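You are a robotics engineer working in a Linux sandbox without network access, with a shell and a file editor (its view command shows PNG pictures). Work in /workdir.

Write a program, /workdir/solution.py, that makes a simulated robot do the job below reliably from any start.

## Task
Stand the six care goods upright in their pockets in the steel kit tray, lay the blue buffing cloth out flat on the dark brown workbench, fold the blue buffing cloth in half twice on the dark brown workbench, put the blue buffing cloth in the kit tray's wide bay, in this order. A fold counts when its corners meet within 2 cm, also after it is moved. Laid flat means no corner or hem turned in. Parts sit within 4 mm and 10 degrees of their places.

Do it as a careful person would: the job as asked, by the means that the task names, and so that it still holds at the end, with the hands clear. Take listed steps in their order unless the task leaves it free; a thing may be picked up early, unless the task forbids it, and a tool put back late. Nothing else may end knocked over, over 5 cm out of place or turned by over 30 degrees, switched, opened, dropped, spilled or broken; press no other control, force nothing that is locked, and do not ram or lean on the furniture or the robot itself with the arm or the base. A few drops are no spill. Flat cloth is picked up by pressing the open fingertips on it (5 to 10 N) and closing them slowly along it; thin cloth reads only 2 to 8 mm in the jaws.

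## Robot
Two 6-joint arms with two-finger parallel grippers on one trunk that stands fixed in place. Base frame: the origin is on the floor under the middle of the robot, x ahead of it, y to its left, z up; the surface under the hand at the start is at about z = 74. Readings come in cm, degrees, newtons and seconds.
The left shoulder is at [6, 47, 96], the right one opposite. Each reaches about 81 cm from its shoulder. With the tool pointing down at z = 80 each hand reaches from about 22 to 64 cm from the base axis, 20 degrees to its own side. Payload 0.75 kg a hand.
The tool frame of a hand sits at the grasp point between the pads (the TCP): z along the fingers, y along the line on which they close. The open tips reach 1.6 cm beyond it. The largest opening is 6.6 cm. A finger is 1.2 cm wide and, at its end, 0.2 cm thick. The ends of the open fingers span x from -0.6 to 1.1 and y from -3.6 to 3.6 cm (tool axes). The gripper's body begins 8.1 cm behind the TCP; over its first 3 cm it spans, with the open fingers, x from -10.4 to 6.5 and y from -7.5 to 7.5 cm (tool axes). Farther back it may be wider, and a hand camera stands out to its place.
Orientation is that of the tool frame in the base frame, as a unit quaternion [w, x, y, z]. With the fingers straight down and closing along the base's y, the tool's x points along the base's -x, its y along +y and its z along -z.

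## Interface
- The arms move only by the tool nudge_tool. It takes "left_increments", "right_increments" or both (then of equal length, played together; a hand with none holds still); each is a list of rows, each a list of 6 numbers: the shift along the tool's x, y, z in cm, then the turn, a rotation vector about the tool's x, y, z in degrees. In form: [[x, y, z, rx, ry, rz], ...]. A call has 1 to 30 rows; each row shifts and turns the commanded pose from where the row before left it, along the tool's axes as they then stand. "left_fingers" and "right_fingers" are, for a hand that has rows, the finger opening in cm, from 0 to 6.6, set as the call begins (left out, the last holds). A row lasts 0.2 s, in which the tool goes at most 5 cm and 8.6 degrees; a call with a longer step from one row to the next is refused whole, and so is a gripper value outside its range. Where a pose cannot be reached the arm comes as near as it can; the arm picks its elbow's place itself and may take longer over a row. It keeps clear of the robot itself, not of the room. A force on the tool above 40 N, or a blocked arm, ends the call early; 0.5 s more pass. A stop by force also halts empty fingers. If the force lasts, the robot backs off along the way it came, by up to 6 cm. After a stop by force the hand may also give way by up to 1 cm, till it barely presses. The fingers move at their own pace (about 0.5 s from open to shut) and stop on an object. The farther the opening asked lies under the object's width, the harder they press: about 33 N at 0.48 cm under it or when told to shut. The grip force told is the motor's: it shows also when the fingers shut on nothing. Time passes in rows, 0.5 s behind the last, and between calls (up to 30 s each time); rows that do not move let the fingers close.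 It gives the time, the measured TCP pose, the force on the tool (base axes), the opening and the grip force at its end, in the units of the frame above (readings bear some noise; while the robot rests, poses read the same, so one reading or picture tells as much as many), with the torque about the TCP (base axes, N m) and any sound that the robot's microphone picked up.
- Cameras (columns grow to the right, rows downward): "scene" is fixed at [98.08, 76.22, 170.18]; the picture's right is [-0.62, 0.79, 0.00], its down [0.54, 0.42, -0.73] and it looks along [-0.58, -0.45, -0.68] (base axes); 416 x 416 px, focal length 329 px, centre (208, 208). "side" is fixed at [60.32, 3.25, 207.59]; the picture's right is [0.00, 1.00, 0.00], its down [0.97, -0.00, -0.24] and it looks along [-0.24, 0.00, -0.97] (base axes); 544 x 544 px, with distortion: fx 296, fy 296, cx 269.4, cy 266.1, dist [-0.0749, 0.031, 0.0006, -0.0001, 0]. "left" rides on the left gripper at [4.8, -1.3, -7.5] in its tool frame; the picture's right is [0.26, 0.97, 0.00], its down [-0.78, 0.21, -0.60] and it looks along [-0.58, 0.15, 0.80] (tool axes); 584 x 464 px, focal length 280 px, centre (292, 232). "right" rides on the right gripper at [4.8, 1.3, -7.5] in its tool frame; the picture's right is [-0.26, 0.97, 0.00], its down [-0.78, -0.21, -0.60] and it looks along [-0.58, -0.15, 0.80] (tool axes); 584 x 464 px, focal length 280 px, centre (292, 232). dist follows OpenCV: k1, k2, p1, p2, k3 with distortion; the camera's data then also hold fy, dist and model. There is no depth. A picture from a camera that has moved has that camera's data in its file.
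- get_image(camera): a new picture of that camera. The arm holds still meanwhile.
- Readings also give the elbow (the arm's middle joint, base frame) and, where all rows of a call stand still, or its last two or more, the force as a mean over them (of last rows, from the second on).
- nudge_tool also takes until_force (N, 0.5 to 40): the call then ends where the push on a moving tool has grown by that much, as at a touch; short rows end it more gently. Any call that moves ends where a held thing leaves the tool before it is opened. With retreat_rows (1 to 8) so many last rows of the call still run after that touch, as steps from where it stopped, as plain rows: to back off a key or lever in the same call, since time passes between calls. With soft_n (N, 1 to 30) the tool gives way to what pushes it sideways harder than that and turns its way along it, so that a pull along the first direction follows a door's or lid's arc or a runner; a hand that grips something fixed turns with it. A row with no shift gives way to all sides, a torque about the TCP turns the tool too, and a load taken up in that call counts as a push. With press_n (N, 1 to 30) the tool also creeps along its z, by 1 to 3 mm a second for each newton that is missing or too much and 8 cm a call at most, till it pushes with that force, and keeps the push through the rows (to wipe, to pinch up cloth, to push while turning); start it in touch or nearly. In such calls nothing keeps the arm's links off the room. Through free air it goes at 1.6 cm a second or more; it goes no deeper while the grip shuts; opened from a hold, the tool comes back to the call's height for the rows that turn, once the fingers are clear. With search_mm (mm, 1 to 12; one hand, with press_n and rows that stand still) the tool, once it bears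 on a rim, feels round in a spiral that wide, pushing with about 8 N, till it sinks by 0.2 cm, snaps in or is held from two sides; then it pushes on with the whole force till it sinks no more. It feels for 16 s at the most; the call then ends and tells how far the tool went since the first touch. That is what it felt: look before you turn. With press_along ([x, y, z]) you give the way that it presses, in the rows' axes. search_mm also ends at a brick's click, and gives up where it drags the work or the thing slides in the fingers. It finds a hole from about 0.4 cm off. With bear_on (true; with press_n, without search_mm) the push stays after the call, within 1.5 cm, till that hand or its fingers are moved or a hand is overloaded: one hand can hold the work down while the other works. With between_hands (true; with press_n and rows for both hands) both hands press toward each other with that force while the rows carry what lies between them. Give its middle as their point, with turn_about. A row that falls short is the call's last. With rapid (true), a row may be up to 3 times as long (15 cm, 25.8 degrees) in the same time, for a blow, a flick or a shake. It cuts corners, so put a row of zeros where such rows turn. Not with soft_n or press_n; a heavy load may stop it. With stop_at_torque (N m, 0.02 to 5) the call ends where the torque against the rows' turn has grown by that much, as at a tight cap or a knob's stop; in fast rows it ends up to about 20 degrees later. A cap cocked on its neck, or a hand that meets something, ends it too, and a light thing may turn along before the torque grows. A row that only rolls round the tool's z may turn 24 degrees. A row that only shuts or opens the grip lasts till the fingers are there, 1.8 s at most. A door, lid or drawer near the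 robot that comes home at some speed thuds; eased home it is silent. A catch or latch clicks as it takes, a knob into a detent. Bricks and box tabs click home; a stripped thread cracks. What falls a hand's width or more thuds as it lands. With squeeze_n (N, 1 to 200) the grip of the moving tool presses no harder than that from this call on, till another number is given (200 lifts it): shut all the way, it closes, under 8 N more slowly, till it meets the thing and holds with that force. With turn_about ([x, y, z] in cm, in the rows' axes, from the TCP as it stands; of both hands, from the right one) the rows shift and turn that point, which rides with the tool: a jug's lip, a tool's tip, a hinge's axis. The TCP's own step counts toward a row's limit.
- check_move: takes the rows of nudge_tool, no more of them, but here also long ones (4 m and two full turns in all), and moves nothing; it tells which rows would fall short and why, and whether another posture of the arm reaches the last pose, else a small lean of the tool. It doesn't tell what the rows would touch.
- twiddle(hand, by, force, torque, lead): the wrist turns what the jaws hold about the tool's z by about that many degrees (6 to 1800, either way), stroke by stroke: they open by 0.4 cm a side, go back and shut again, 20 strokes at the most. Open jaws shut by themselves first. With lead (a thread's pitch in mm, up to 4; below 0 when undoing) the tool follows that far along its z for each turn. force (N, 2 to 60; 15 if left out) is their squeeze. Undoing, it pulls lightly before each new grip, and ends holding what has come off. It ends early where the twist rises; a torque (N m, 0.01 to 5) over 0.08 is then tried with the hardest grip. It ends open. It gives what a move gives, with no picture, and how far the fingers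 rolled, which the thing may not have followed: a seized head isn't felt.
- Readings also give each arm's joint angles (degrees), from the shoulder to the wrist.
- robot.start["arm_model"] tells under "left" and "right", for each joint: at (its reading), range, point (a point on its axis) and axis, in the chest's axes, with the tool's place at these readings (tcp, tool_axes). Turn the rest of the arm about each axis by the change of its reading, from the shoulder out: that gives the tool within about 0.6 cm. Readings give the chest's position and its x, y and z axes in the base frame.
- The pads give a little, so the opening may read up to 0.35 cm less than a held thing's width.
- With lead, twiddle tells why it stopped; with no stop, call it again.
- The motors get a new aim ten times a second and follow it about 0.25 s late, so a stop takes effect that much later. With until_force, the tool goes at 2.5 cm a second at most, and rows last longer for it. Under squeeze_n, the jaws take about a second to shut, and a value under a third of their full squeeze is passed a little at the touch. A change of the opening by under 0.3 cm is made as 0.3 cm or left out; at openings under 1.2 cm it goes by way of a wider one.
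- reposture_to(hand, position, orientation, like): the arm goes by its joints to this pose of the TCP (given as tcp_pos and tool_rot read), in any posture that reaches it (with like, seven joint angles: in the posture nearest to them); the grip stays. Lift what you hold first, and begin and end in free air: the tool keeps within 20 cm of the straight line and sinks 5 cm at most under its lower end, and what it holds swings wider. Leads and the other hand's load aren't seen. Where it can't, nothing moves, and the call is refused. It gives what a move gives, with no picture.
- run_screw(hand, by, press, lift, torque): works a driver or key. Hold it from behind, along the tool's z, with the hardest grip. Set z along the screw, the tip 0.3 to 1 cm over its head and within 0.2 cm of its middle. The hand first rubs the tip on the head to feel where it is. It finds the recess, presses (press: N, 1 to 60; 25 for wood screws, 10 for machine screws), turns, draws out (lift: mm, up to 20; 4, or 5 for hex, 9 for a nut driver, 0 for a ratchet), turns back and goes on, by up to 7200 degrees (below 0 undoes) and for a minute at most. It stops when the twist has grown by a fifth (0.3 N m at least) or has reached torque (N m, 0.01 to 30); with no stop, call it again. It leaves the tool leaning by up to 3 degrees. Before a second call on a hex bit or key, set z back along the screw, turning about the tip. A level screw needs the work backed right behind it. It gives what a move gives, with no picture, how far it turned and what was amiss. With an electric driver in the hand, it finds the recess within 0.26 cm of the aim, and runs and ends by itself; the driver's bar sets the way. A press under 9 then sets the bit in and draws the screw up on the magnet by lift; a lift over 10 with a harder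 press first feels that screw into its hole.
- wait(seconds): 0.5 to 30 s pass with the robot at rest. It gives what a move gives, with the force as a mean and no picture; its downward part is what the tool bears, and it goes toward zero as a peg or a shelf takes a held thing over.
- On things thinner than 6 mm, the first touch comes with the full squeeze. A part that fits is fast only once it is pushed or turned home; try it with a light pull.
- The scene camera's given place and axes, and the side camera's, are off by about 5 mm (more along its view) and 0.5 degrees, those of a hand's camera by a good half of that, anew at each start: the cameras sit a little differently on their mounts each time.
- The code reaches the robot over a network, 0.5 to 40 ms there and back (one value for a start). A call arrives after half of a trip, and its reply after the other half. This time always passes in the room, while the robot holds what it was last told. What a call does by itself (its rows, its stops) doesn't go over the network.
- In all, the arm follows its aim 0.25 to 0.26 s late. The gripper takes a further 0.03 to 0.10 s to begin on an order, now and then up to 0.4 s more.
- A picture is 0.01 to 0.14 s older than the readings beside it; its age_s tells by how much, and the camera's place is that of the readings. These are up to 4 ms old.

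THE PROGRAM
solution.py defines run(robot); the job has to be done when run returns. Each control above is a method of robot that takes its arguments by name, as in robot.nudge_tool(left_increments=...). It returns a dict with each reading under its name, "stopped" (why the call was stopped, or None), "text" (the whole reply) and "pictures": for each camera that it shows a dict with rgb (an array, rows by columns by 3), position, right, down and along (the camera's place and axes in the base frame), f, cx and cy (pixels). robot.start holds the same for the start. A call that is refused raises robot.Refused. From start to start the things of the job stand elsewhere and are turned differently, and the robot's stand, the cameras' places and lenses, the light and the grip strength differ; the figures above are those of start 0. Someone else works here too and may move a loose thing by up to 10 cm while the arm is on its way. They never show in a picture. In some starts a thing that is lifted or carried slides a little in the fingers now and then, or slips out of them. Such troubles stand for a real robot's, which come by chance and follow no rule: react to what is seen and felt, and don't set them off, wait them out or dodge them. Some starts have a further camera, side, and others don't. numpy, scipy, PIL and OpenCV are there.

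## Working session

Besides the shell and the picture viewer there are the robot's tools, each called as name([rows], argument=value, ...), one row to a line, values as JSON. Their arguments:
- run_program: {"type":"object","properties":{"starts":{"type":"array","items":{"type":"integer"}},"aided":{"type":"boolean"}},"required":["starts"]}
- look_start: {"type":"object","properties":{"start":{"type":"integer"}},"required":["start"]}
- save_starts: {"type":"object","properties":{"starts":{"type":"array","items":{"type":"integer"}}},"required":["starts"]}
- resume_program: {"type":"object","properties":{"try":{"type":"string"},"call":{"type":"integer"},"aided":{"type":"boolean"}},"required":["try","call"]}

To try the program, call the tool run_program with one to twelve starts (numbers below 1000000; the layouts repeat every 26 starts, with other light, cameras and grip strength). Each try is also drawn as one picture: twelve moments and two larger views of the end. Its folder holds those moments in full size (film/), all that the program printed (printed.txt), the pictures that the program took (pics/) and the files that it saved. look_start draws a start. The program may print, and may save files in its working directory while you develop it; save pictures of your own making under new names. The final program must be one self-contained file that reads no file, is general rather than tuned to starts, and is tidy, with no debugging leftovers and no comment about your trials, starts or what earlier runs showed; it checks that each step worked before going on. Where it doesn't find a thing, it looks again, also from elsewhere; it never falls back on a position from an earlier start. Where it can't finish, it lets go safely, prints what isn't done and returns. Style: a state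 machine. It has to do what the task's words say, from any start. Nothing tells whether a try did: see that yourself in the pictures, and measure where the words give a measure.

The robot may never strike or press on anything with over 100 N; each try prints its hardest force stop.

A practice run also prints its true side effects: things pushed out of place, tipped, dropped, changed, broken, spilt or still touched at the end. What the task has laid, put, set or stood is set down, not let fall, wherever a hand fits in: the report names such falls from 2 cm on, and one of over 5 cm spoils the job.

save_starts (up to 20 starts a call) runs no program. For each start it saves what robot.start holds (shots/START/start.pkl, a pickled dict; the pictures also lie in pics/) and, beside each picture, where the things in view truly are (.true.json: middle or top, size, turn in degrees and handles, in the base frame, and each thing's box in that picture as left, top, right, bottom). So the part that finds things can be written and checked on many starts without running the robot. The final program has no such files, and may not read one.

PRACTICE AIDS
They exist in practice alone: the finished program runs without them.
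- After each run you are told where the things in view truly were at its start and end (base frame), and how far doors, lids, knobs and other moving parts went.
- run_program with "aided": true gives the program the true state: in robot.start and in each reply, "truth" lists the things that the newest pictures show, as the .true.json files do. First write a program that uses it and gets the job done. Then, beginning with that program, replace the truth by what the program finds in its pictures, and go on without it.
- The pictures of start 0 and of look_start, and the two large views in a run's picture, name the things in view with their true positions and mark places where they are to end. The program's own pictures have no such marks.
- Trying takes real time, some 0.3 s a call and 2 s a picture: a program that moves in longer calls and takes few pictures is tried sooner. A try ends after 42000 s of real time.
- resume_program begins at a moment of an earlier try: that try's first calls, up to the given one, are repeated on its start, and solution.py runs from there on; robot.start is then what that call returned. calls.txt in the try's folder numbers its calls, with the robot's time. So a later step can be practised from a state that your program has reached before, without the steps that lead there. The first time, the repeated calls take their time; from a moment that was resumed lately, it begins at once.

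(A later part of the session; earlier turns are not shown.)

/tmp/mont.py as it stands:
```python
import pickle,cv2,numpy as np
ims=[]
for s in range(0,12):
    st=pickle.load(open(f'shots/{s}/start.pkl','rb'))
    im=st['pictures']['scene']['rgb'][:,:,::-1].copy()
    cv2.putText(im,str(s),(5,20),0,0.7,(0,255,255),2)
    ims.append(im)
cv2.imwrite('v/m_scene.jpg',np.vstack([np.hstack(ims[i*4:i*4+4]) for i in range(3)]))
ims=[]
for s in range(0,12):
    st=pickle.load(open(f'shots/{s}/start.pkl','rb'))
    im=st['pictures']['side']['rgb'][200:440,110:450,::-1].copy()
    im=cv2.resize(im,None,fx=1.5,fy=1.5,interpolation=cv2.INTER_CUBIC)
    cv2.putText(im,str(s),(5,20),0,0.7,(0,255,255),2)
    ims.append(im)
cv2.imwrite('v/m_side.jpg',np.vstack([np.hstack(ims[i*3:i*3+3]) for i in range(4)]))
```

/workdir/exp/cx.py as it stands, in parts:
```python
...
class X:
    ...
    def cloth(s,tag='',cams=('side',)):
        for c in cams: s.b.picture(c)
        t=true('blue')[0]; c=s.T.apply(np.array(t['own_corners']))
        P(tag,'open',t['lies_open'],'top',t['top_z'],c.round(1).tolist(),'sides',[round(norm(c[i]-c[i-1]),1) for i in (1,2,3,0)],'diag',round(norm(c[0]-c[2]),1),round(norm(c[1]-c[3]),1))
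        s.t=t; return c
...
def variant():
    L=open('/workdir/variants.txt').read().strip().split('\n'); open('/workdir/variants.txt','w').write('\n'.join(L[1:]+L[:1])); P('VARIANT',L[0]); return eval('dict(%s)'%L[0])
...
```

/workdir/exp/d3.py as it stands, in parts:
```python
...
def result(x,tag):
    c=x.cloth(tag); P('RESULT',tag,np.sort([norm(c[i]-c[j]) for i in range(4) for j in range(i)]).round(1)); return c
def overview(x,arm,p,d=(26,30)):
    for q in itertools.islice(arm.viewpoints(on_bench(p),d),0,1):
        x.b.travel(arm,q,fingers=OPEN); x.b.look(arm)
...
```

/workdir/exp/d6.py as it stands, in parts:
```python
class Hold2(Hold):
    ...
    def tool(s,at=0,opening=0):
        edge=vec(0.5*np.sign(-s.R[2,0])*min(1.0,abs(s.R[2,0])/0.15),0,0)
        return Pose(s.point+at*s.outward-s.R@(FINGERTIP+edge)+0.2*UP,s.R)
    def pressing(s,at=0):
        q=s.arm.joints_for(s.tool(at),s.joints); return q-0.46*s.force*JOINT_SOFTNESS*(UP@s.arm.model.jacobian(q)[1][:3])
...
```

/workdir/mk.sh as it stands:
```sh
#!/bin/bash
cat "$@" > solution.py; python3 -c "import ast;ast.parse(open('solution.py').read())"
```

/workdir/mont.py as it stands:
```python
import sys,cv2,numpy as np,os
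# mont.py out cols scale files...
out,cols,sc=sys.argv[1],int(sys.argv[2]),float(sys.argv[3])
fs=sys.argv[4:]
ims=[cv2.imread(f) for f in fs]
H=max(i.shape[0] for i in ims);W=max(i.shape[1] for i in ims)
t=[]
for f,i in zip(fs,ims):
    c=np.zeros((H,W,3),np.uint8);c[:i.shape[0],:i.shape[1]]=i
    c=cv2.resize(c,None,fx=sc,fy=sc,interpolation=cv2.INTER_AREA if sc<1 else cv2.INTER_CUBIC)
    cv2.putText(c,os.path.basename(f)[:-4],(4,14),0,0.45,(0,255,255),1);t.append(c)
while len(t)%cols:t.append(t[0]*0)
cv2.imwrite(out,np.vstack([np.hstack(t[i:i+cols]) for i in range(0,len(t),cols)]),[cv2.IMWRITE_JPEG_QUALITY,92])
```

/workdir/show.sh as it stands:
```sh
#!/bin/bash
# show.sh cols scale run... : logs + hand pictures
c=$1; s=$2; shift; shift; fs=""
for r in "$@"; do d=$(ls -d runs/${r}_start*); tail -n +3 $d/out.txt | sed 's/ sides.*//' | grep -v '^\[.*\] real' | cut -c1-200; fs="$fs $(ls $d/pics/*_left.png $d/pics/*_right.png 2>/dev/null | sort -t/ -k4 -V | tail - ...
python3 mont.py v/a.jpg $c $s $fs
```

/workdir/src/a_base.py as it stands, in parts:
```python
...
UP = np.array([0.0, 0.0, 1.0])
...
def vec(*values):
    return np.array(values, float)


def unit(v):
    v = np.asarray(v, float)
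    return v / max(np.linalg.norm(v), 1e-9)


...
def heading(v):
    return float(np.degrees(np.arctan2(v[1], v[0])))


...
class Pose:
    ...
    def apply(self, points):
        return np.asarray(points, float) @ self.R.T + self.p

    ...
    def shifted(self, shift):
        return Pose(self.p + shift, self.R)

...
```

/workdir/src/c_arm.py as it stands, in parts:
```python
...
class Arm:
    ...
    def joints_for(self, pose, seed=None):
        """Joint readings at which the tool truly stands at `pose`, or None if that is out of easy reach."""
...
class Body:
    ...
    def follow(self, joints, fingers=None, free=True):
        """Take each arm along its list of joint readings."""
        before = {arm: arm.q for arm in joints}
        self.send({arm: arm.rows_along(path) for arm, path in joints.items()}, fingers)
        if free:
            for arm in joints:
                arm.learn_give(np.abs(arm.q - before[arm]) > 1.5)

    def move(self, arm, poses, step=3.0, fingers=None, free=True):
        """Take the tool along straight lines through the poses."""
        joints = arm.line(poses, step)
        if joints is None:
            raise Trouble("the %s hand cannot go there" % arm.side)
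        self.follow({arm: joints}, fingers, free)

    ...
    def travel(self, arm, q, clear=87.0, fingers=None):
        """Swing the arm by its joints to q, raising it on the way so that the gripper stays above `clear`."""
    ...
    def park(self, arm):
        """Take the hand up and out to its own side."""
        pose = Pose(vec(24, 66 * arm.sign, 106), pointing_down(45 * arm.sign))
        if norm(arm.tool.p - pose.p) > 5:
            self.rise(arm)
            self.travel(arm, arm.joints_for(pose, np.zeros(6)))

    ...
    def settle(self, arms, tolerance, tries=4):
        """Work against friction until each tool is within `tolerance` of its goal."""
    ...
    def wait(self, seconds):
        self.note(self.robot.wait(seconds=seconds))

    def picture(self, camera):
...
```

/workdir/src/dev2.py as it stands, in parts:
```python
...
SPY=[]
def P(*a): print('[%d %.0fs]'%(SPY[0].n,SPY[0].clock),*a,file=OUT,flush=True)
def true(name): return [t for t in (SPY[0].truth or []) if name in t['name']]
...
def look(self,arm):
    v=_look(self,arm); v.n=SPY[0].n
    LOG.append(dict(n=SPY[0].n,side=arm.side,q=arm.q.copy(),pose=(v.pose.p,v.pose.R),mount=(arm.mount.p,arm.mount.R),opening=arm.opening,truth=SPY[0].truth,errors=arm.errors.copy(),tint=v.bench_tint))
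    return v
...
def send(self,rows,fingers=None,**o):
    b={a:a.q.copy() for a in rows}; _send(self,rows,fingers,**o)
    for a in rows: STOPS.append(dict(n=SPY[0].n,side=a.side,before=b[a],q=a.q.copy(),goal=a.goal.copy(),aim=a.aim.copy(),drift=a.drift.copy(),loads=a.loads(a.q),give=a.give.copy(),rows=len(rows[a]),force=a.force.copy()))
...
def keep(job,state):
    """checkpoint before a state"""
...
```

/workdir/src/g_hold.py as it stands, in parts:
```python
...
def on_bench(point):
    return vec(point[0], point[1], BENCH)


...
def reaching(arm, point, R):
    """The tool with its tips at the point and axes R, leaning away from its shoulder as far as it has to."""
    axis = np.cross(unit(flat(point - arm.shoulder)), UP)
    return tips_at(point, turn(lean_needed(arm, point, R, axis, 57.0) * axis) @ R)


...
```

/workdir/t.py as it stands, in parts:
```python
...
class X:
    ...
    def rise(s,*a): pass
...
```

```bash
cd /workdir; grep -h -E 'TRIAL|STOP|Error' runs/05[234]_start1/out.txt | cut -c1-170; python3 mont.py v/a.jpg 6 0.42 $(for r in 052 053 054; do ls runs/${r}_start1/pics/*_left.png runs/${r}_start1/pics/*_right.png | sort -t/ -k4 -V | tail -8; done)
```

```text
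[355 464s] TRIAL 6.6 8 slow F [10, 10] 5.5s shut [0.22, 0.34] lifted [0.22, 0.34] [10, 10]
[364 474s] TRIAL 6.6 16 slow F [16, 16] 2.6s shut [0.69, 0.71] lifted [0.34, 0.31] [33, 33]
[373 487s] TRIAL 6.6 4 slow F [7, 11] 5.5s shut [0.0, 0.9] lifted [0.0, 0.84] [14, 33]
[383 501s] TRIAL 6.6 8 soft F [11, 14] 6.7s shut [0.77, 0.87] lifted [0.76, 0.81] [11, 30]
[361 472s] TRIAL 6.6 8 step F [10, 13] 13.6s shut [0.77, 0.35] lifted [0.2, 0.34] [26, 8]
[371 481s] STOPPED nudge_tool stopped in row 1 (left hand): the held thing left the tool; the commanded pose is now the measured one
[373 482s] TRIAL 6.6 16 step slip [4.07, 4.09]
[383 493s] STOPPED nudge_tool stopped in row 1 (right hand): the held thing left the tool; the commanded pose is now the measured one
[387 495s] TRIAL 4.5 8 pump slip [2.41, 2.39]
[395 501s] STOPPED nudge_tool stopped in row 1 (right hand): the force on the tool passed its limit at 45 N (the readings are from after the stop) (hand on the other arm)
[399 504s] TRIAL 4.5 16 slow slip [0.2, 3.33]
[355 460s] STOPPED nudge_tool stopped in row 1 (right hand): the held thing left the tool; the commanded pose is now the measured one
[357 462s] TRIAL 4.5 24 step slip [2.69, 2.69]
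[367 475s] TRIAL 4.5 8 soft F [9, 9] 5.6s shut [0.29, 0.2] lifted [0.17, 0.2] [33, 33]
[376 488s] TRIAL 6.6 24 slow F [21, 21] 5.6s shut [1.05, 0.63] lifted [0.95, 0.63] [27, 11]
[386 497s] STOPPED nudge_tool stopped in row 1 (left hand): the held thing left the tool; the commanded pose is now the measured one
[390 498s] TRIAL 6.6 12 pump slip [4.45, 4.61]
```

View /workdir/v/a.jpg

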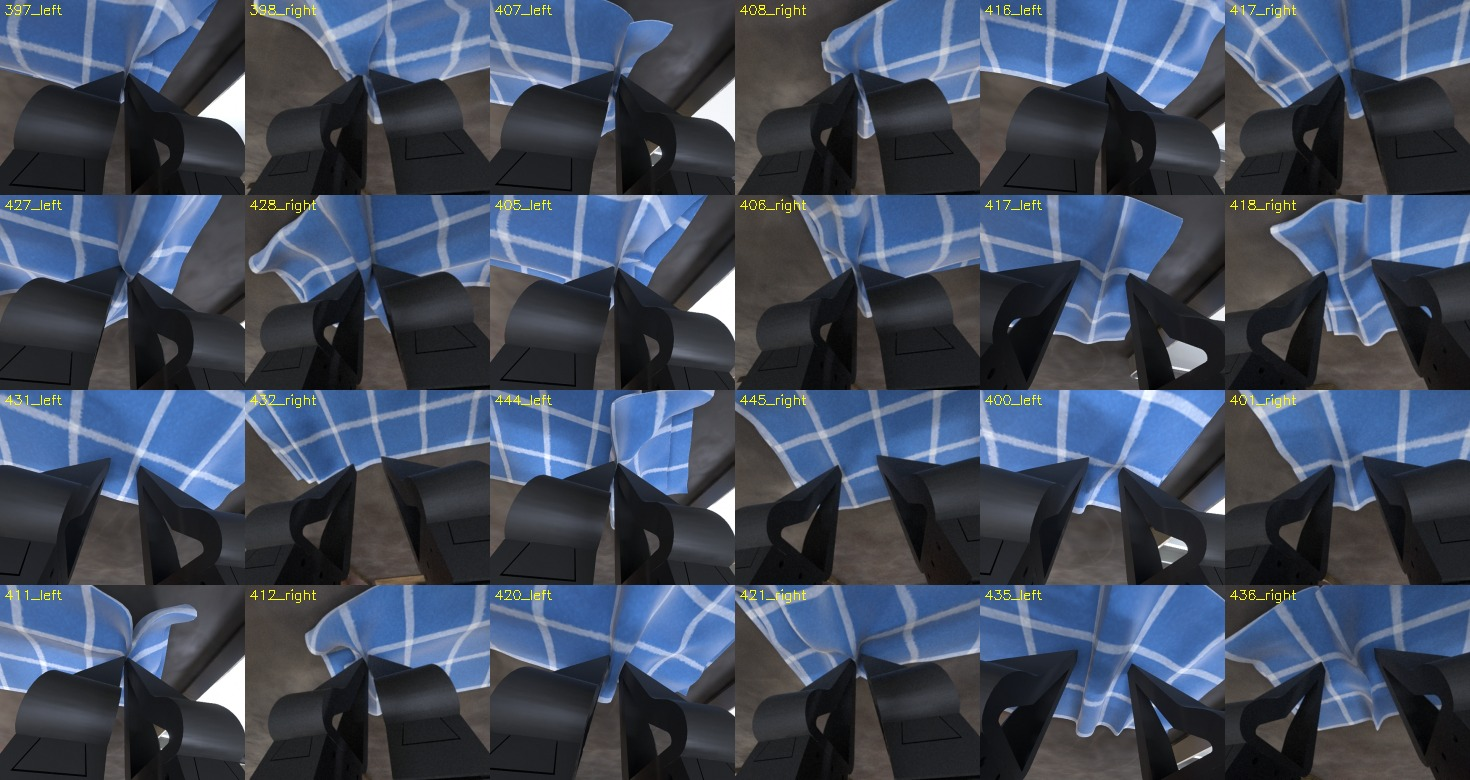

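```bash
cd /workdir
cat > exp/d8.py <<'E'
np.set_printoptions(legacy='1.25')
BASE='/workdir/runs/014_start1/ck_277.pkl'; CALL=345
def wide(b,h,squeeze=60):
    a=h.arm; still={a:[[0.0]*6]}
    b.move(a,[h.tool().shifted(3*UP),h.tool().shifted(1.2*UP)],2.5,h.spread); b.settle([a],0.2)
    b.follow({a:list(np.linspace(a.goal,h.pressing(),5)[1:])},free=False); F=a.force[2]; before=a.tool.p-h.tool().p
    try: b.send(still,0.0,squeeze_n=squeeze)
    except Slip: b.send(still,0.0)
    shut=a.opening; after=a.tool.p-h.tool().p
    b.move(a,[h.tool().shifted(3*UP)],1.0,0.0,free=False); P('PINCH',h.spread,h.force,'F',F,before.round(1),after.round(1),'shut',shut,'lifted',a.opening,a.grip)
def path(b,a,R0,points,step=2.5):
    b.move(a,[reaching(a,p,R0) for p in points],step,free=False)
def experiment(job):
    x=X(job); L,R=x.L,x.R; b=x.b; k=variant(); b.park(L)
    c=x.cloth('strip')+vec(0,0.3,0); A,B=on_bench((c[0]+c[1])/2),on_bench((c[2]+c[3])/2); v=unit(B-A); u=np.cross(v,UP)
    M=(A+B)/2-k.get('inset',6)*u+k.get('off',0)*v; h=Hold2(R,M,heading(u),None,0,k.get('o',6.6),k.get('F',12))
    b.rise(R,80); b.travel(R,R.joints_for(h.tool().shifted(5*UP),h.joints),79,h.spread)
    wide(b,h); b.look(R)
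    if R.opening<0.3: return
    hang=k.get('hang',17.0); d=-v; S=M+k.get('from',6)*v
    path(b,R,h.upright,[M+10*UP,M+(hang+3)*UP,S+(hang+3)*UP]); b.wait(1.0); c=x.cloth('hang',('side','scene')); b.look(R)
    drop=k.get('drop',1.5); run=k.get('run',16.5); low=k.get('low',1.2)
    path(b,R,h.upright,[S+(hang-drop)*UP+0.7*d],1.5); x.cloth('touch',('scene',))
    path(b,R,h.upright,[S+f*run*d+((1-f)*(hang-drop)+f*low)*UP for f in (0.25,0.5,0.75,1)],1.8); result(x,'down')
    b.send({R:[[0.0]*6]},3.0,squeeze_n=200); E=S+run*d; path(b,R,h.upright,[E+4*UP+d,E+12*UP+2*d],1.5); c=result(x,'two'); overview(x,R,E-9*d,(26,30,34)); keep(job,'quarter')
E
cat > variants.txt <<'E'
F=12
F=16,inset=5,drop=0.5,run=19
E
./mk.sh src/[a-h]_*.py src/dev2.py exp/cx.py exp/d3.py exp/d6.py exp/d8.py
```

```text
(no output)
```

resume_program(try="026_start1", call=345, aided=true)

```text
start 1: the program ran to its end; ended at 478 s after 25 calls; force stops 0; side effects: none; picture: runs/055_start1/film.png
truly, at the start (base frame, cm): steel kit tray middle [37.1, 32.0, 75.4], turned -91.0 degrees; polish bottle middle [59.5, 35.2, 78.4], turned -171.0 degrees; wax jar middle [62.9, 8.6, 76.0], turned -174.0 degrees; buffing bar middle [72.6, 32.4, 77.1], turned -46.0 degrees; buffing bar middle [60.2, 19.6, 77.1], turned 83.0 degrees; scouring block middle [75.7, 38.5, 76.3], turned 22.0 degrees; hand brush middle [60.2, 27.6, 76.5], turned -128.0 degrees; blue buffing cloth middle [47.2, -7.3, 76.7], its own corners [[48.4, -13.6, 74.2], [57.3, -13.3, 74.1], [50.3, -12.5, 79.3], [38.9, 1.7, 74.1]], 17% lying open; dark brown workbench top [60.0, -30.5, 74.0], turned -90.0 degrees; kit tray's wide bay top [37.0, 28.5, 74.4], turned -91.0 degrees
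truly, at the end (base frame, cm): steel kit tray middle [37.2, 31.9, 75.4], turned -92.0 degrees; polish bottle middle [28.0, 41.8, 78.8], turned -169.0 degrees; wax jar middle [33.4, 41.6, 76.4], turned -125.0 degrees; buffing bar middle [38.8, 43.3, 77.5], turned -92.0 degrees; buffing bar middle [38.7, 39.5, 77.5], turned 89.0 degrees; scouring block middle [42.9, 41.4, 76.7], turned 88.0 degrees; hand brush middle [47.3, 41.2, 76.9], turned -92.0 degrees; blue buffing cloth middle [38.7, -4.7, 75.6], its own corners [[45.6, -0.3, 74.4], [39.8, -12.5, 74.1], [41.7, 6.7, 74.7], [44.5, 3.0, 74.2]], 23% lying open; dark brown workbench top [60.0, -30.5, 74.0], turned -90.0 degrees; kit tray's wide bay top [37.1, 28.4, 74.4], turned -92.0 degrees
```

resume_program(try="026_start1", call=345, aided=true)

```text
start 1: the program ran to its end; ended at 477 s after 25 calls; force stops 0; side effects: none; picture: runs/056_start1/film.png
truly, at the start (base frame, cm): steel kit tray middle [37.1, 32.0, 75.4], turned -91.0 degrees; polish bottle middle [59.5, 35.2, 78.4], turned -171.0 degrees; wax jar middle [62.9, 8.6, 76.0], turned -174.0 degrees; buffing bar middle [72.6, 32.4, 77.1], turned -46.0 degrees; buffing bar middle [60.2, 19.6, 77.1], turned 83.0 degrees; scouring block middle [75.7, 38.5, 76.3], turned 22.0 degrees; hand brush middle [60.2, 27.6, 76.5], turned -128.0 degrees; blue buffing cloth middle [47.2, -7.3, 76.7], its own corners [[48.4, -13.6, 74.2], [57.3, -13.3, 74.1], [50.3, -12.5, 79.3], [38.9, 1.7, 74.1]], 17% lying open; dark brown workbench top [60.0, -30.5, 74.0], turned -90.0 degrees; kit tray's wide bay top [37.0, 28.5, 74.4], turned -91.0 degrees
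truly, at the end (base frame, cm): steel kit tray middle [37.2, 31.9, 75.4], turned -92.0 degrees; polish bottle middle [28.0, 41.8, 78.8], turned -169.0 degrees; wax jar middle [33.4, 41.6, 76.4], turned -125.0 degrees; buffing bar middle [38.8, 43.3, 77.5], turned -92.0 degrees; buffing bar middle [38.7, 39.5, 77.5], turned 89.0 degrees; scouring block middle [42.9, 41.4, 76.7], turned 88.0 degrees; hand brush middle [47.3, 41.2, 76.9], turned -92.0 degrees; blue buffing cloth middle [40.1, -8.5, 74.7], its own corners [[48.8, -1.6, 74.4], [45.7, 1.7, 74.1], [45.9, 1.6, 74.6], [46.3, 1.8, 74.7]], 27% lying open; dark brown workbench top [60.0, -30.5, 74.0], turned -90.0 degrees; kit tray's wide bay top [37.1, 28.4, 74.4], turned -92.0 degrees; washer middle [70.8, -34.7, 76.0], turned -90.0 degrees; sleeve nut middle [72.8, -32.5, 76.3], turned 36.0 degrees
```

```bash
cd /workdir && N=0 ./show.sh 3 0.8 055 056 2>/dev/null; python3 - <<'E'
import cv2,glob,numpy as np
rows=[]
for r in ('055','056'):
    fs=sorted(glob.glob(f'runs/{r}_start1/pics/*.png'),key=lambda f:int(f.split('/')[-1].split('_')[0]))
    sc=[f for f in fs if 'scene' in f][-2:]; h=[f for f in fs if 'right' in f][-3:]
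    ims=[cv2.resize(cv2.imread(f)[90:230,90:230],(340,340),interpolation=cv2.INTER_CUBIC) for f in sc]+[cv2.resize(cv2.imread(f),(428,340)) for f in h]
    rows.append(np.hstack(ims))
cv2.imwrite('v/a.jpg',np.vstack(rows))
E
```

```text
[348 449s] VARIANT F=12
[350 454s] strip open 0.51 top 75.6 [[46.6, -23.5, 74.1], [46.0, -23.6, 74.1], [43.5, 15.9, 74.6], [44.1, 15.7, 74.5]]
[355 463s] PINCH 6.6 12 F 12.1 [-0.  -0.2 -0. ] [-0.  0. -0.] shut 0.83 lifted 0.78 30.0
[360 467s] hang open 0.13 top 95.9 [[46.3, 2.9, 77.9], [39.8, -11.9, 74.1], [41.9, 6.5, 74.6], [45.5, 4.4, 76.5]]
[363 469s] touch open 0.15 top 91.6 [[45.2, 2.1, 74.3], [39.5, -12.1, 74.8], [41.9, 6.5, 74.7], [43.5, 3.3, 74.1]]
[365 473s] down open 0.22 top 78.6 [[45.2, -0.6, 74.4], [39.5, -12.8, 74.1], [41.3, 6.4, 74.8], [44.0, 2.7, 74.2]]
[365 473s] RESULT down [ 3.5  4.6  8.  13.5 16.1 19.3]
[368 476s] two open 0.23 top 78.8 [[45.2, -0.6, 74.4], [39.4, -12.8, 74.1], [41.3, 6.4, 74.7], [44.1, 2.7, 74.2]]
[368 476s] RESULT two [ 3.5  4.7  8.  13.5 16.2 19.3]
[348 449s] VARIANT F=16,inset=5,drop=0.5,run=19
[350 454s] strip open 0.51 top 75.6 [[46.6, -23.5, 74.1], [46.0, -23.6, 74.1], [43.5, 15.9, 74.6], [44.1, 15.7, 74.5]]
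[355 463s] PINCH 6.6 16 F 15.4 [-0.1 -0.2 -0. ] [-0.1  0.1 -0. ] shut 0.84 lifted 0.62 25.8
[360 467s] hang open 0.09 top 95.9 [[47.4, 2.8, 78.3], [45.9, 2.8, 75.8], [46.7, 4.5, 76.5], [46.6, 4.6, 77.0]]
[363 468s] touch open 0.1 top 92.4 [[47.2, 2.1, 74.7], [45.3, 5.7, 74.1], [44.7, 7.4, 74.1], [44.9, 7.6, 74.1]]
[365 472s] down open 0.26 top 77.6 [[48.4, -2.0, 74.4], [45.3, 1.3, 74.1], [45.5, 1.3, 74.6], [45.9, 1.4, 74.7]]
[365 472s] RESULT down [0.4 0.5 0.9 4.2 4.4 4.5]
[368 475s] two open 0.27 top 76.9 [[48.4, -1.9, 74.4], [45.3, 1.4, 74.1], [45.5, 1.3, 74.6], [45.9, 1.5, 74.7]]
[368 475s] RESULT two [0.5 0.5 0.9 4.2 4.3 4.5]
```

View /workdir/v/a.jpg

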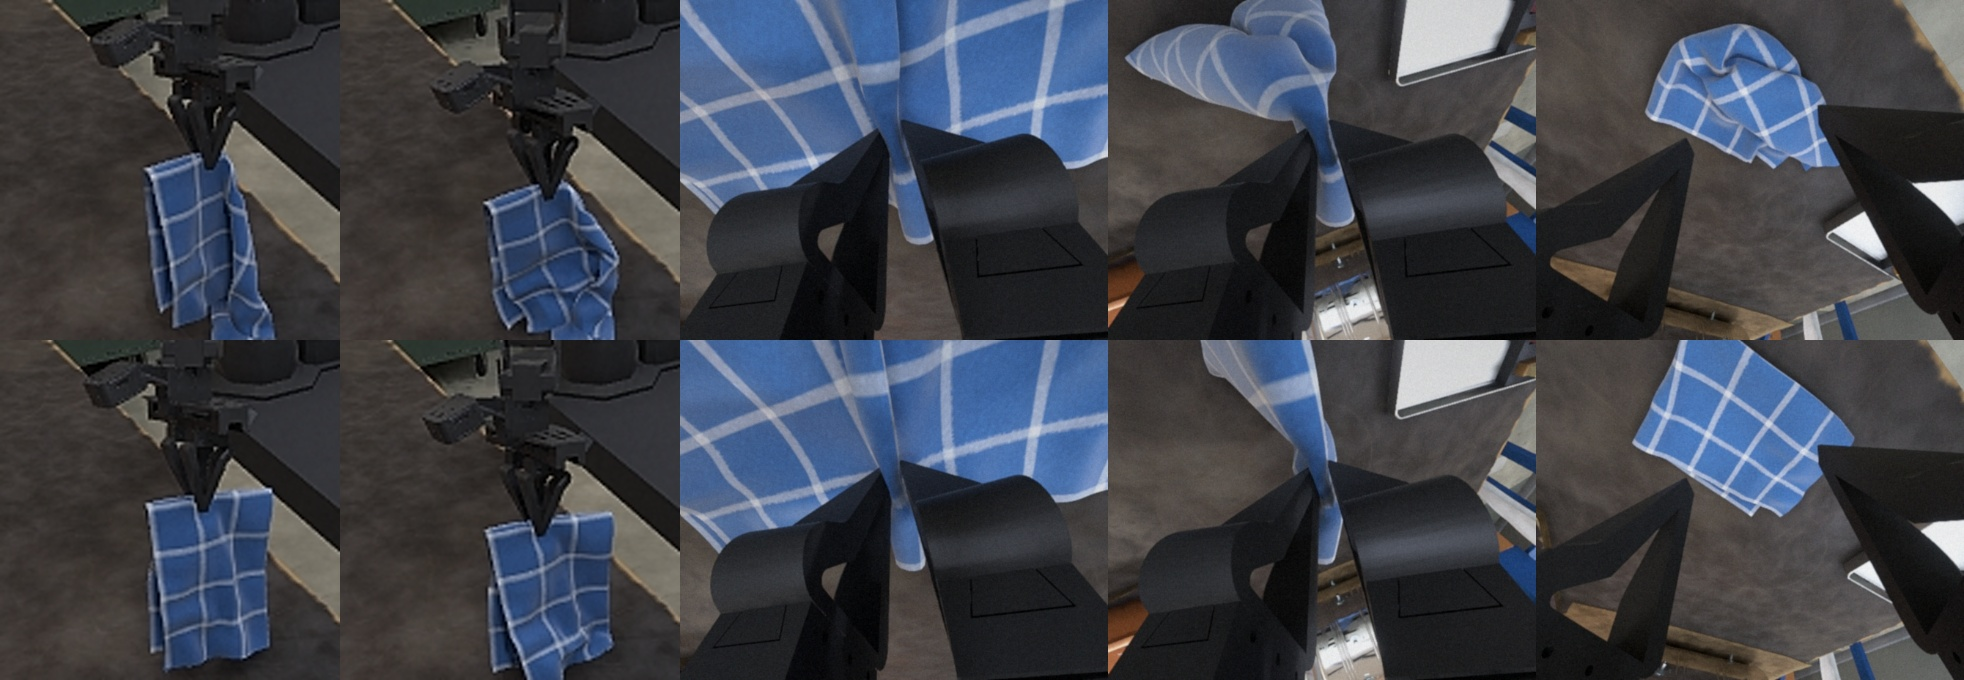

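```bash
cd /workdir
cat > exp/d9.py <<'E'
np.set_printoptions(legacy='1.25')
BASE='/workdir/runs/014_start1/ck_277.pkl'; CALL=345
def corners(x):
    x.b.picture('side'); return x.T.apply(np.array(true('blue')[0]['own_corners']))
def try_send(b,*a,**k):
    try: b.send(*a,**k)
    except Slip: pass
def experiment(job):
    x=X(job); L,R=x.L,x.R; b=x.b; k=variant(); b.park(L); still={R:[[0.0]*6]}
    c=corners(x); A,B=on_bench((c[0]+c[1])/2),on_bench((c[2]+c[3])/2); v=unit(B-A); u=np.cross(v,UP)
    for i,(F,mode,inset) in enumerate(k['t']):
        c0=corners(x); M=(A+B)/2-inset*u+(0,-3,2,-5,1,-2,-4,3)[i]*v; h=Hold2(R,M,heading(u),None,0,6.6,F)
        if i==0: b.rise(R,80); b.travel(R,R.joints_for(h.tool().shifted(5*UP),h.joints),79,6.6)
        b.move(R,[h.tool().shifted(3*UP),h.tool().shifted(1.0*UP)],2.5,6.6)
        b.follow({R:list(np.linspace(R.goal,h.pressing(),5)[1:])},free=False); f=R.force[2]; t0=SPY[0].clock; g=[]
        for o in (3.5,1.3):
            if mode=='fast': try_send(b,still,o,squeeze_n=200)
            if mode=='slow': try_send(b,still,o,squeeze_n=60)
            if mode=='soft': try_send(b,still,o,squeeze_n=7)
            if mode=='step':
                for s in np.arange(R.opening-0.6,o-0.2,-0.6): try_send(b,still,s,squeeze_n=200)
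            g.append(((corners(x)-c0)@v)*vec(1,1,-1,-1)); g[-1]=(round(R.opening,1),g[-1][[0,3]].round(1).tolist(),g[-1][[1,2]].round(1).tolist())
        t=SPY[0].clock-t0
        if k.get('look'): b.look(R)
        try_send(b,still,6.6,squeeze_n=200); b.move(R,[h.tool().shifted(3*UP)],2.5,free=False)
        P('TRIAL',F,mode,inset,'F',f,'%.0fs'%t,*g,'after',(((corners(x)-c0)@v)*vec(1,1,-1,-1))[[0,3,1,2]].round(1))
E
cat > variants.txt <<'E'
t=[(4,'fast',6),(8,'fast',6),(16,'fast',6),(25,'fast',6),(4,'soft',6),(8,'soft',6),(8,'step',6),(16,'step',6)]
t=[(8,'slow',2),(16,'slow',2),(8,'slow',11),(16,'slow',11),(2,'slow',6),(25,'slow',6),(4,'slow',2),(4,'slow',11)]
E
./mk.sh src/[a-h]_*.py src/dev2.py exp/cx.py exp/d3.py exp/d6.py exp/d9.py
```

```text
(no output)
```

resume_program(try="026_start1", call=345, aided=true)

```text
start 1: the program ran to its end; ended at 539 s after 102 calls; force stops 0; side effects: none; picture: runs/057_start1/film.png
truly, at the start (base frame, cm): steel kit tray middle [37.1, 32.0, 75.4], turned -91.0 degrees; polish bottle middle [59.5, 35.2, 78.4], turned -171.0 degrees; wax jar middle [62.9, 8.6, 76.0], turned -174.0 degrees; buffing bar middle [72.6, 32.4, 77.1], turned -46.0 degrees; buffing bar middle [60.2, 19.6, 77.1], turned 83.0 degrees; scouring block middle [75.7, 38.5, 76.3], turned 22.0 degrees; hand brush middle [60.2, 27.6, 76.5], turned -128.0 degrees; blue buffing cloth middle [47.2, -7.3, 76.7], its own corners [[48.4, -13.6, 74.2], [57.3, -13.3, 74.1], [50.3, -12.5, 79.3], [38.9, 1.7, 74.1]], 17% lying open; dark brown workbench top [60.0, -30.5, 74.0], turned -90.0 degrees; kit tray's wide bay top [37.0, 28.5, 74.4], turned -91.0 degrees
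truly, at the end (base frame, cm): steel kit tray middle [37.2, 31.9, 75.4], turned -92.0 degrees; polish bottle middle [28.0, 41.8, 78.8], turned -169.0 degrees; wax jar middle [33.4, 41.6, 76.4], turned -125.0 degrees; buffing bar middle [38.8, 43.3, 77.5], turned -92.0 degrees; buffing bar middle [38.7, 39.5, 77.5], turned 89.0 degrees; scouring block middle [42.9, 41.4, 76.7], turned 88.0 degrees; hand brush middle [47.3, 41.2, 76.9], turned -92.0 degrees; blue buffing cloth middle [39.2, -2.9, 74.6], its own corners [[47.9, -17.5, 74.1], [46.6, -19.1, 74.4], [44.5, 13.2, 74.6], [44.9, 12.6, 74.5]], 41% lying open; dark brown workbench top [60.0, -30.5, 74.0], turned -90.0 degrees; kit tray's wide bay top [37.1, 28.4, 74.4], turned -92.0 degrees
```

resume_program(try="026_start1", call=345, aided=true)

```text
start 1: the program ran to its end; ended at 523 s after 90 calls; force stops 0; side effects: none; picture: runs/058_start1/film.png
truly, at the start (base frame, cm): steel kit tray middle [37.1, 32.0, 75.4], turned -91.0 degrees; polish bottle middle [59.5, 35.2, 78.4], turned -171.0 degrees; wax jar middle [62.9, 8.6, 76.0], turned -174.0 degrees; buffing bar middle [72.6, 32.4, 77.1], turned -46.0 degrees; buffing bar middle [60.2, 19.6, 77.1], turned 83.0 degrees; scouring block middle [75.7, 38.5, 76.3], turned 22.0 degrees; hand brush middle [60.2, 27.6, 76.5], turned -128.0 degrees; blue buffing cloth middle [47.2, -7.3, 76.7], its own corners [[48.4, -13.6, 74.2], [57.3, -13.3, 74.1], [50.3, -12.5, 79.3], [38.9, 1.7, 74.1]], 17% lying open; dark brown workbench top [60.0, -30.5, 74.0], turned -90.0 degrees; kit tray's wide bay top [37.0, 28.5, 74.4], turned -91.0 degrees
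truly, at the end (base frame, cm): steel kit tray middle [37.2, 31.9, 75.4], turned -92.0 degrees; polish bottle middle [28.0, 41.8, 78.8], turned -169.0 degrees; wax jar middle [33.4, 41.6, 76.4], turned -125.0 degrees; buffing bar middle [38.8, 43.3, 77.5], turned -92.0 degrees; buffing bar middle [38.7, 39.5, 77.5], turned 89.0 degrees; scouring block middle [42.9, 41.4, 76.7], turned 88.0 degrees; hand brush middle [47.3, 41.2, 76.9], turned -92.0 degrees; blue buffing cloth middle [39.0, -4.0, 74.5], its own corners [[48.8, -17.1, 74.1], [46.3, -20.6, 74.8], [44.8, 12.9, 74.6], [45.1, 12.7, 74.6]], 44% lying open; dark brown workbench top [60.0, -30.5, 74.0], turned -90.0 degrees; kit tray's wide bay top [37.1, 28.4, 74.4], turned -92.0 degrees
```

```bash
cd /workdir && grep -h -E 'TRIAL|STOP|Error' runs/05[78]_start1/out.txt | cut -c1-170
```

```text
[361 464s] TRIAL 4 fast 6 F 6.3 3s (3.4, [1.8, 1.4], [1.7, 1.4]) (1.3, [2.8, 2.2], [2.5, 2.2]) after [0.7 0.4 0.4 0.4]
[371 472s] TRIAL 8 fast 6 F 8.6 2s (3.5, [1.4, 1.4], [1.4, 1.5]) (1.4, [2.8, 2.0], [2.1, 2.1]) after [ 0.5  0.1 -0.2  0.2]
[377 477s] STOPPED nudge_tool stopped in row 1 (right hand): the held thing left the tool; the commanded pose is now the measured one
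[382 480s] TRIAL 16 fast 6 F 13.5 4s (3.5, [1.6, 1.0], [1.6, 1.0]) (1.2, [2.7, 1.4], [2.5, 1.4]) after [1.7 1.4 1.5 1.4]
[388 486s] STOPPED nudge_tool stopped in row 1 (right hand): the held thing left the tool; the commanded pose is now the measured one
[393 489s] TRIAL 25 fast 6 F 21.6 4s (3.4, [1.3, -0.0], [1.3, -0.0]) (1.3, [1.7, -0.0], [1.4, -0.0]) after [-0.2 -0.  -0.2 -0. ]
[403 499s] TRIAL 4 soft 6 F 7.6 6s (3.4, [1.7, 1.0], [1.7, 0.9]) (1.3, [2.6, 1.7], [2.4, 1.6]) after [ 2.5 -1.1  2.4 -1.1]
[413 509s] TRIAL 8 soft 6 F 7.6 5s (3.5, [1.7, 0.7], [1.6, 0.7]) (1.6, [2.4, 1.0], [2.0, 0.9]) after [ 0.1 -1.1 -0.3 -1.2]
[430 523s] TRIAL 8 step 6 F 9.1 10s (3.6, [1.5, 0.9], [1.6, 0.9]) (1.0, [2.3, 1.6], [2.3, 1.6]) after [-0.3  1.6 -0.3  1.6]
[442 536s] STOPPED nudge_tool stopped in row 1 (right hand): the held thing left the tool; the commanded pose is now the measured one
[447 539s] TRIAL 16 step 6 F 15.6 11s (3.4, [0.3, 1.0], [0.4, 0.9]) (1.7, [0.8, 2.2], [0.9, 1.8]) after [0.7 2.1 0.9 1.7]
[361 464s] TRIAL 8 slow 2 F 8.6 3s (3.4, [1.9, 1.7], [1.8, 1.7]) (1.3, [3.3, 2.6], [2.8, 2.6]) after [0.8 1.  0.5 1.1]
[367 470s] STOPPED nudge_tool stopped in row 1 (right hand): the held thing left the tool; the commanded pose is now the measured one
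[372 473s] TRIAL 16 slow 2 F 17.0 4s (3.5, [2.0, 1.1], [1.8, 1.0]) (1.3, [3.4, 1.5], [2.3, 1.3]) after [ 0.6  0.2 -0.2  0.1]
[378 479s] STOPPED nudge_tool stopped in row 1 (right hand): the held thing left the tool; the commanded pose is now the measured one
[383 482s] TRIAL 8 slow 11 F 10.1 4s (3.4, [0.7, 0.1], [0.8, 0.1]) (1.1, [1.3, 0.6], [1.5, 0.6]) after [0.9 0.1 1.1 0.2]
[389 488s] STOPPED nudge_tool stopped in row 1 (right hand): the held thing left the tool; the commanded pose is now the measured one
[394 490s] TRIAL 16 slow 11 F 16.9 4s (3.5, [0.4, -0.0], [0.5, -0.0]) (1.2, [0.9, -0.0], [0.8, -0.0]) after [ 0.3 -0.   0.2 -0. ]
[404 499s] TRIAL 2 slow 6 F 6.9 3s (3.3, [1.5, 1.2], [1.8, 1.1]) (1.1, [1.6, 2.3], [2.0, 2.2]) after [ 1.6 -0.2  1.9 -0.2]
[408 503s] STOPPED nudge_tool stopped in row 1 (right hand): the held thing left the tool; the commanded pose is now the measured one
[415 508s] TRIAL 25 slow 6 F 20.3 4s (3.3, [0.4, 1.4], [0.4, 1.3]) (1.1, [1.3, 2.4], [0.5, 2.3]) after [1.3 2.4 0.4 2.3]
[425 515s] TRIAL 4 slow 2 F 7.6 3s (3.4, [2.5, 1.0], [2.1, 1.1]) (1.4, [4.1, 1.9], [2.2, 2.0]) after [ 0.6  0.6 -1.1  0.6]
[435 523s] TRIAL 4 slow 11 F 8.7 2s (3.4, [0.0, -0.8], [0.0, -0.8]) (1.4, [-0.2, -1.8], [-0.1, -1.8]) after [-0.2 -0.7 -0.1 -0.7]
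```

```bash
cd /workdir
cat > exp/d9.py <<'E'
np.set_printoptions(legacy='1.25')
BASE='/workdir/runs/014_start1/ck_277.pkl'; CALL=345
def corners(x):
    x.b.picture('side'); return x.T.apply(np.array(true('blue')[0]['own_corners']))
def try_send(b,*a,**k):
    try: b.send(*a,**k)
    except Slip: pass
def experiment(job):
    x=X(job); L,R=x.L,x.R; b=x.b; k=variant(); b.park(L); still={R:[[0.0]*6]}
    c=corners(x); A,B=on_bench((c[0]+c[1])/2),on_bench((c[2]+c[3])/2); v=unit(B-A); u=np.cross(v,UP)
    for i,(F,o1,up,sq) in enumerate(k['t']):
        c0=corners(x); M=(A+B)/2-6*u+(0,-1,1,-2,2,0)[i]*v; h=Hold2(R,M,heading(u),None,0,6.6,F)
        def gathered():
            g=((corners(x)-c0)@v)*vec(1,1,-1,-1); return '| %.2f/%.0f'%(R.opening,R.grip),g[[0,3]].round(1).tolist(),(g[[0,3]]-g[[1,2]]).round(1).tolist()
        if i==0: b.rise(R,80); b.travel(R,R.joints_for(h.tool().shifted(5*UP),h.joints),79,6.6)
        b.move(R,[h.tool().shifted(3*UP),h.tool().shifted(1.0*UP)],2.5,6.6)
        b.follow({R:list(np.linspace(R.goal,h.pressing(),5)[1:])},free=False); z0=R.tool.p[2]
        try_send(b,still,o1,squeeze_n=200); g=gathered()
        try:
            b.move(R,[h.tool().shifted(up*UP)],1.0,free=False); dz=R.tool.p[2]-z0
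            b.send(still,0.0,squeeze_n=sq); g+=gathered()
            b.move(R,[h.tool().shifted(5*UP)],1.2,free=False); g+=gathered(); b.look(R)
            b.move(R,[h.tool().shifted(up*UP)],1.5,free=False)
        except Slip: g+=('slip',)
        P('TRIAL',F,o1,up,sq,'dz %.2f'%dz,*g)
        try_send(b,still,o1,squeeze_n=200); b.follow({R:list(np.linspace(R.goal,h.pressing(),3)[1:])},free=False); try_send(b,still,6.6); b.move(R,[h.tool().shifted(3*UP)],2.5,free=False)
E
cat > variants.txt <<'E'
t=[(6,3.0,0.5,200),(6,3.0,0.5,6),(6,2.2,0.5,200),(6,2.2,0.5,6),(6,3.0,1.0,200)]
t=[(6,2.5,0.2,12),(6,2.5,1.0,12),(6,3.5,0.5,12),(6,1.6,0.5,12),(6,2.5,0.5,3)]
E
./mk.sh src/[a-h]_*.py src/dev2.py exp/cx.py exp/d3.py exp/d6.py exp/d9.py
```

```text
(no output)
```

resume_program(try="026_start1", call=345, aided=true)

```text
start 1: the program ran to its end; ended at 530 s after 86 calls; force stops 0; side effects: none; picture: runs/059_start1/film.png
truly, at the start (base frame, cm): steel kit tray middle [37.1, 32.0, 75.4], turned -91.0 degrees; polish bottle middle [59.5, 35.2, 78.4], turned -171.0 degrees; wax jar middle [62.9, 8.6, 76.0], turned -174.0 degrees; buffing bar middle [72.6, 32.4, 77.1], turned -46.0 degrees; buffing bar middle [60.2, 19.6, 77.1], turned 83.0 degrees; scouring block middle [75.7, 38.5, 76.3], turned 22.0 degrees; hand brush middle [60.2, 27.6, 76.5], turned -128.0 degrees; blue buffing cloth middle [47.2, -7.3, 76.7], its own corners [[48.4, -13.6, 74.2], [57.3, -13.3, 74.1], [50.3, -12.5, 79.3], [38.9, 1.7, 74.1]], 17% lying open; dark brown workbench top [60.0, -30.5, 74.0], turned -90.0 degrees; kit tray's wide bay top [37.0, 28.5, 74.4], turned -91.0 degrees
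truly, at the end (base frame, cm): steel kit tray middle [37.2, 31.9, 75.4], turned -92.0 degrees; polish bottle middle [28.0, 41.8, 78.8], turned -169.0 degrees; wax jar middle [33.4, 41.6, 76.4], turned -125.0 degrees; buffing bar middle [38.8, 43.3, 77.5], turned -92.0 degrees; buffing bar middle [38.7, 39.5, 77.5], turned 89.0 degrees; scouring block middle [42.9, 41.4, 76.7], turned 88.0 degrees; hand brush middle [47.3, 41.2, 76.9], turned -92.0 degrees; blue buffing cloth middle [39.4, -2.4, 74.7], its own corners [[49.1, -16.8, 74.1], [46.7, -19.2, 74.6], [43.3, 14.8, 74.7], [43.9, 14.0, 74.5]], 43% lying open; dark brown workbench top [60.0, -30.5, 74.0], turned -90.0 degrees; kit tray's wide bay top [37.1, 28.4, 74.4], turned -92.0 degrees
```

resume_program(try="026_start1", call=345, aided=true)

```text
start 1: the program ran to its end; ended at 521 s after 81 calls; force stops 0; side effects: none; picture: runs/060_start1/film.png
truly, at the start (base frame, cm): steel kit tray middle [37.1, 32.0, 75.4], turned -91.0 degrees; polish bottle middle [59.5, 35.2, 78.4], turned -171.0 degrees; wax jar middle [62.9, 8.6, 76.0], turned -174.0 degrees; buffing bar middle [72.6, 32.4, 77.1], turned -46.0 degrees; buffing bar middle [60.2, 19.6, 77.1], turned 83.0 degrees; scouring block middle [75.7, 38.5, 76.3], turned 22.0 degrees; hand brush middle [60.2, 27.6, 76.5], turned -128.0 degrees; blue buffing cloth middle [47.2, -7.3, 76.7], its own corners [[48.4, -13.6, 74.2], [57.3, -13.3, 74.1], [50.3, -12.5, 79.3], [38.9, 1.7, 74.1]], 17% lying open; dark brown workbench top [60.0, -30.5, 74.0], turned -90.0 degrees; kit tray's wide bay top [37.0, 28.5, 74.4], turned -91.0 degrees
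truly, at the end (base frame, cm): steel kit tray middle [37.2, 31.9, 75.4], turned -92.0 degrees; polish bottle middle [28.0, 41.8, 78.8], turned -169.0 degrees; wax jar middle [33.4, 41.6, 76.4], turned -125.0 degrees; buffing bar middle [38.8, 43.3, 77.5], turned -92.0 degrees; buffing bar middle [38.7, 39.5, 77.5], turned 89.0 degrees; scouring block middle [42.9, 41.4, 76.7], turned 88.0 degrees; hand brush middle [47.3, 41.2, 76.9], turned -92.0 degrees; blue buffing cloth middle [39.0, -2.6, 74.5], its own corners [[47.9, -18.5, 74.1], [46.3, -20.6, 74.6], [44.0, 15.5, 74.7], [44.5, 14.0, 74.3]], 45% lying open; dark brown workbench top [60.0, -30.5, 74.0], turned -90.0 degrees; kit tray's wide bay top [37.1, 28.4, 74.4], turned -92.0 degrees
```

```bash
cd /workdir && grep -h -E 'TRIAL|STOP|Error' runs/059_start1/out.txt runs/060_start1/out.txt | cut -c1-190;  python3 mont.py v/a.jpg 5 0.55 $(for r in 059 060; do ls runs/${r}_start1/pics/*_right.png | sort -t/ -k4 -V | tail -5; done)
```

```text
[363 466s] TRIAL 6 3.0 0.5 200 dz 0.20 | 3.01/0 [2.2, 2.0] [0.1, 0.0] | 0.29/33 [3.3, 2.1] [1.1, 0.0] | 0.29/33 [4.8, 3.2] [1.3, 0.0]
[379 479s] TRIAL 6 3.0 0.5 6 dz 0.15 | 3.04/2 [1.9, 1.5] [0.3, 0.1] | 0.43/3 [2.9, 1.5] [0.8, 0.0] | 0.42/3 [4.9, 3.0] [1.2, 0.0]
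[395 500s] TRIAL 6 2.2 0.5 200 dz 0.21 | 2.11/3 [0.8, 1.6] [-0.2, 0.0] | 0.38/5 [1.7, 0.3] [-0.0, 0.1] | 0.38/4 [3.1, 1.3] [0.0, 0.1]
[411 514s] TRIAL 6 2.2 0.5 6 dz 0.20 | 2.11/4 [1.7, 2.3] [0.1, -0.0] | 1.25/4 [2.1, 2.6] [0.1, 0.1] | 1.04/6 [4.6, 3.7] [0.3, -0.0]
[427 527s] TRIAL 6 3.0 1.0 200 dz 0.63 | 2.83/2 [0.0, 1.8] [-0.2, 0.5] | 0.36/33 [1.5, -0.3] [-0.0, 0.6] | 0.36/33 [2.3, 0.9] [-0.0, 0.8]
[363 466s] TRIAL 6 2.5 0.2 12 dz 0.07 | 2.39/2 [2.3, 1.9] [0.0, 0.0] | 1.13/11 [2.6, 1.9] [0.3, 0.0] | 1.13/11 [4.3, 2.5] [2.0, 0.5]
[379 480s] TRIAL 6 2.5 1.0 12 dz 0.66 | 2.45/2 [1.9, 1.6] [0.0, 0.0] | 1.11/10 [1.7, 1.9] [0.0, 0.1] | 1.11/11 [1.8, 2.6] [0.1, 0.6]
[395 494s] TRIAL 6 3.5 0.5 12 dz 0.31 | 3.54/2 [1.0, 0.9] [-0.4, -0.0] | 0.31/11 [1.7, 0.2] [-0.8, -0.0] | 0.31/11 [2.7, 0.7] [-0.7, 0.1]
[405 503s] STOPPED nudge_tool stopped in row 2 (right hand): the held thing left the tool; the commanded pose is now the measured one
[406 504s] TRIAL 6 1.6 0.5 12 dz 0.31 | 1.62/3 [2.5, 1.1] [0.4, 0.0] slip
[422 517s] TRIAL 6 2.5 0.5 3 dz 0.29 | 2.53/0 [1.1, 1.1] [0.1, -0.2] | 1.18/2 [1.2, 0.8] [0.1, -0.2] | 0.36/13 [3.0, 2.0] [0.1, 0.4]
```

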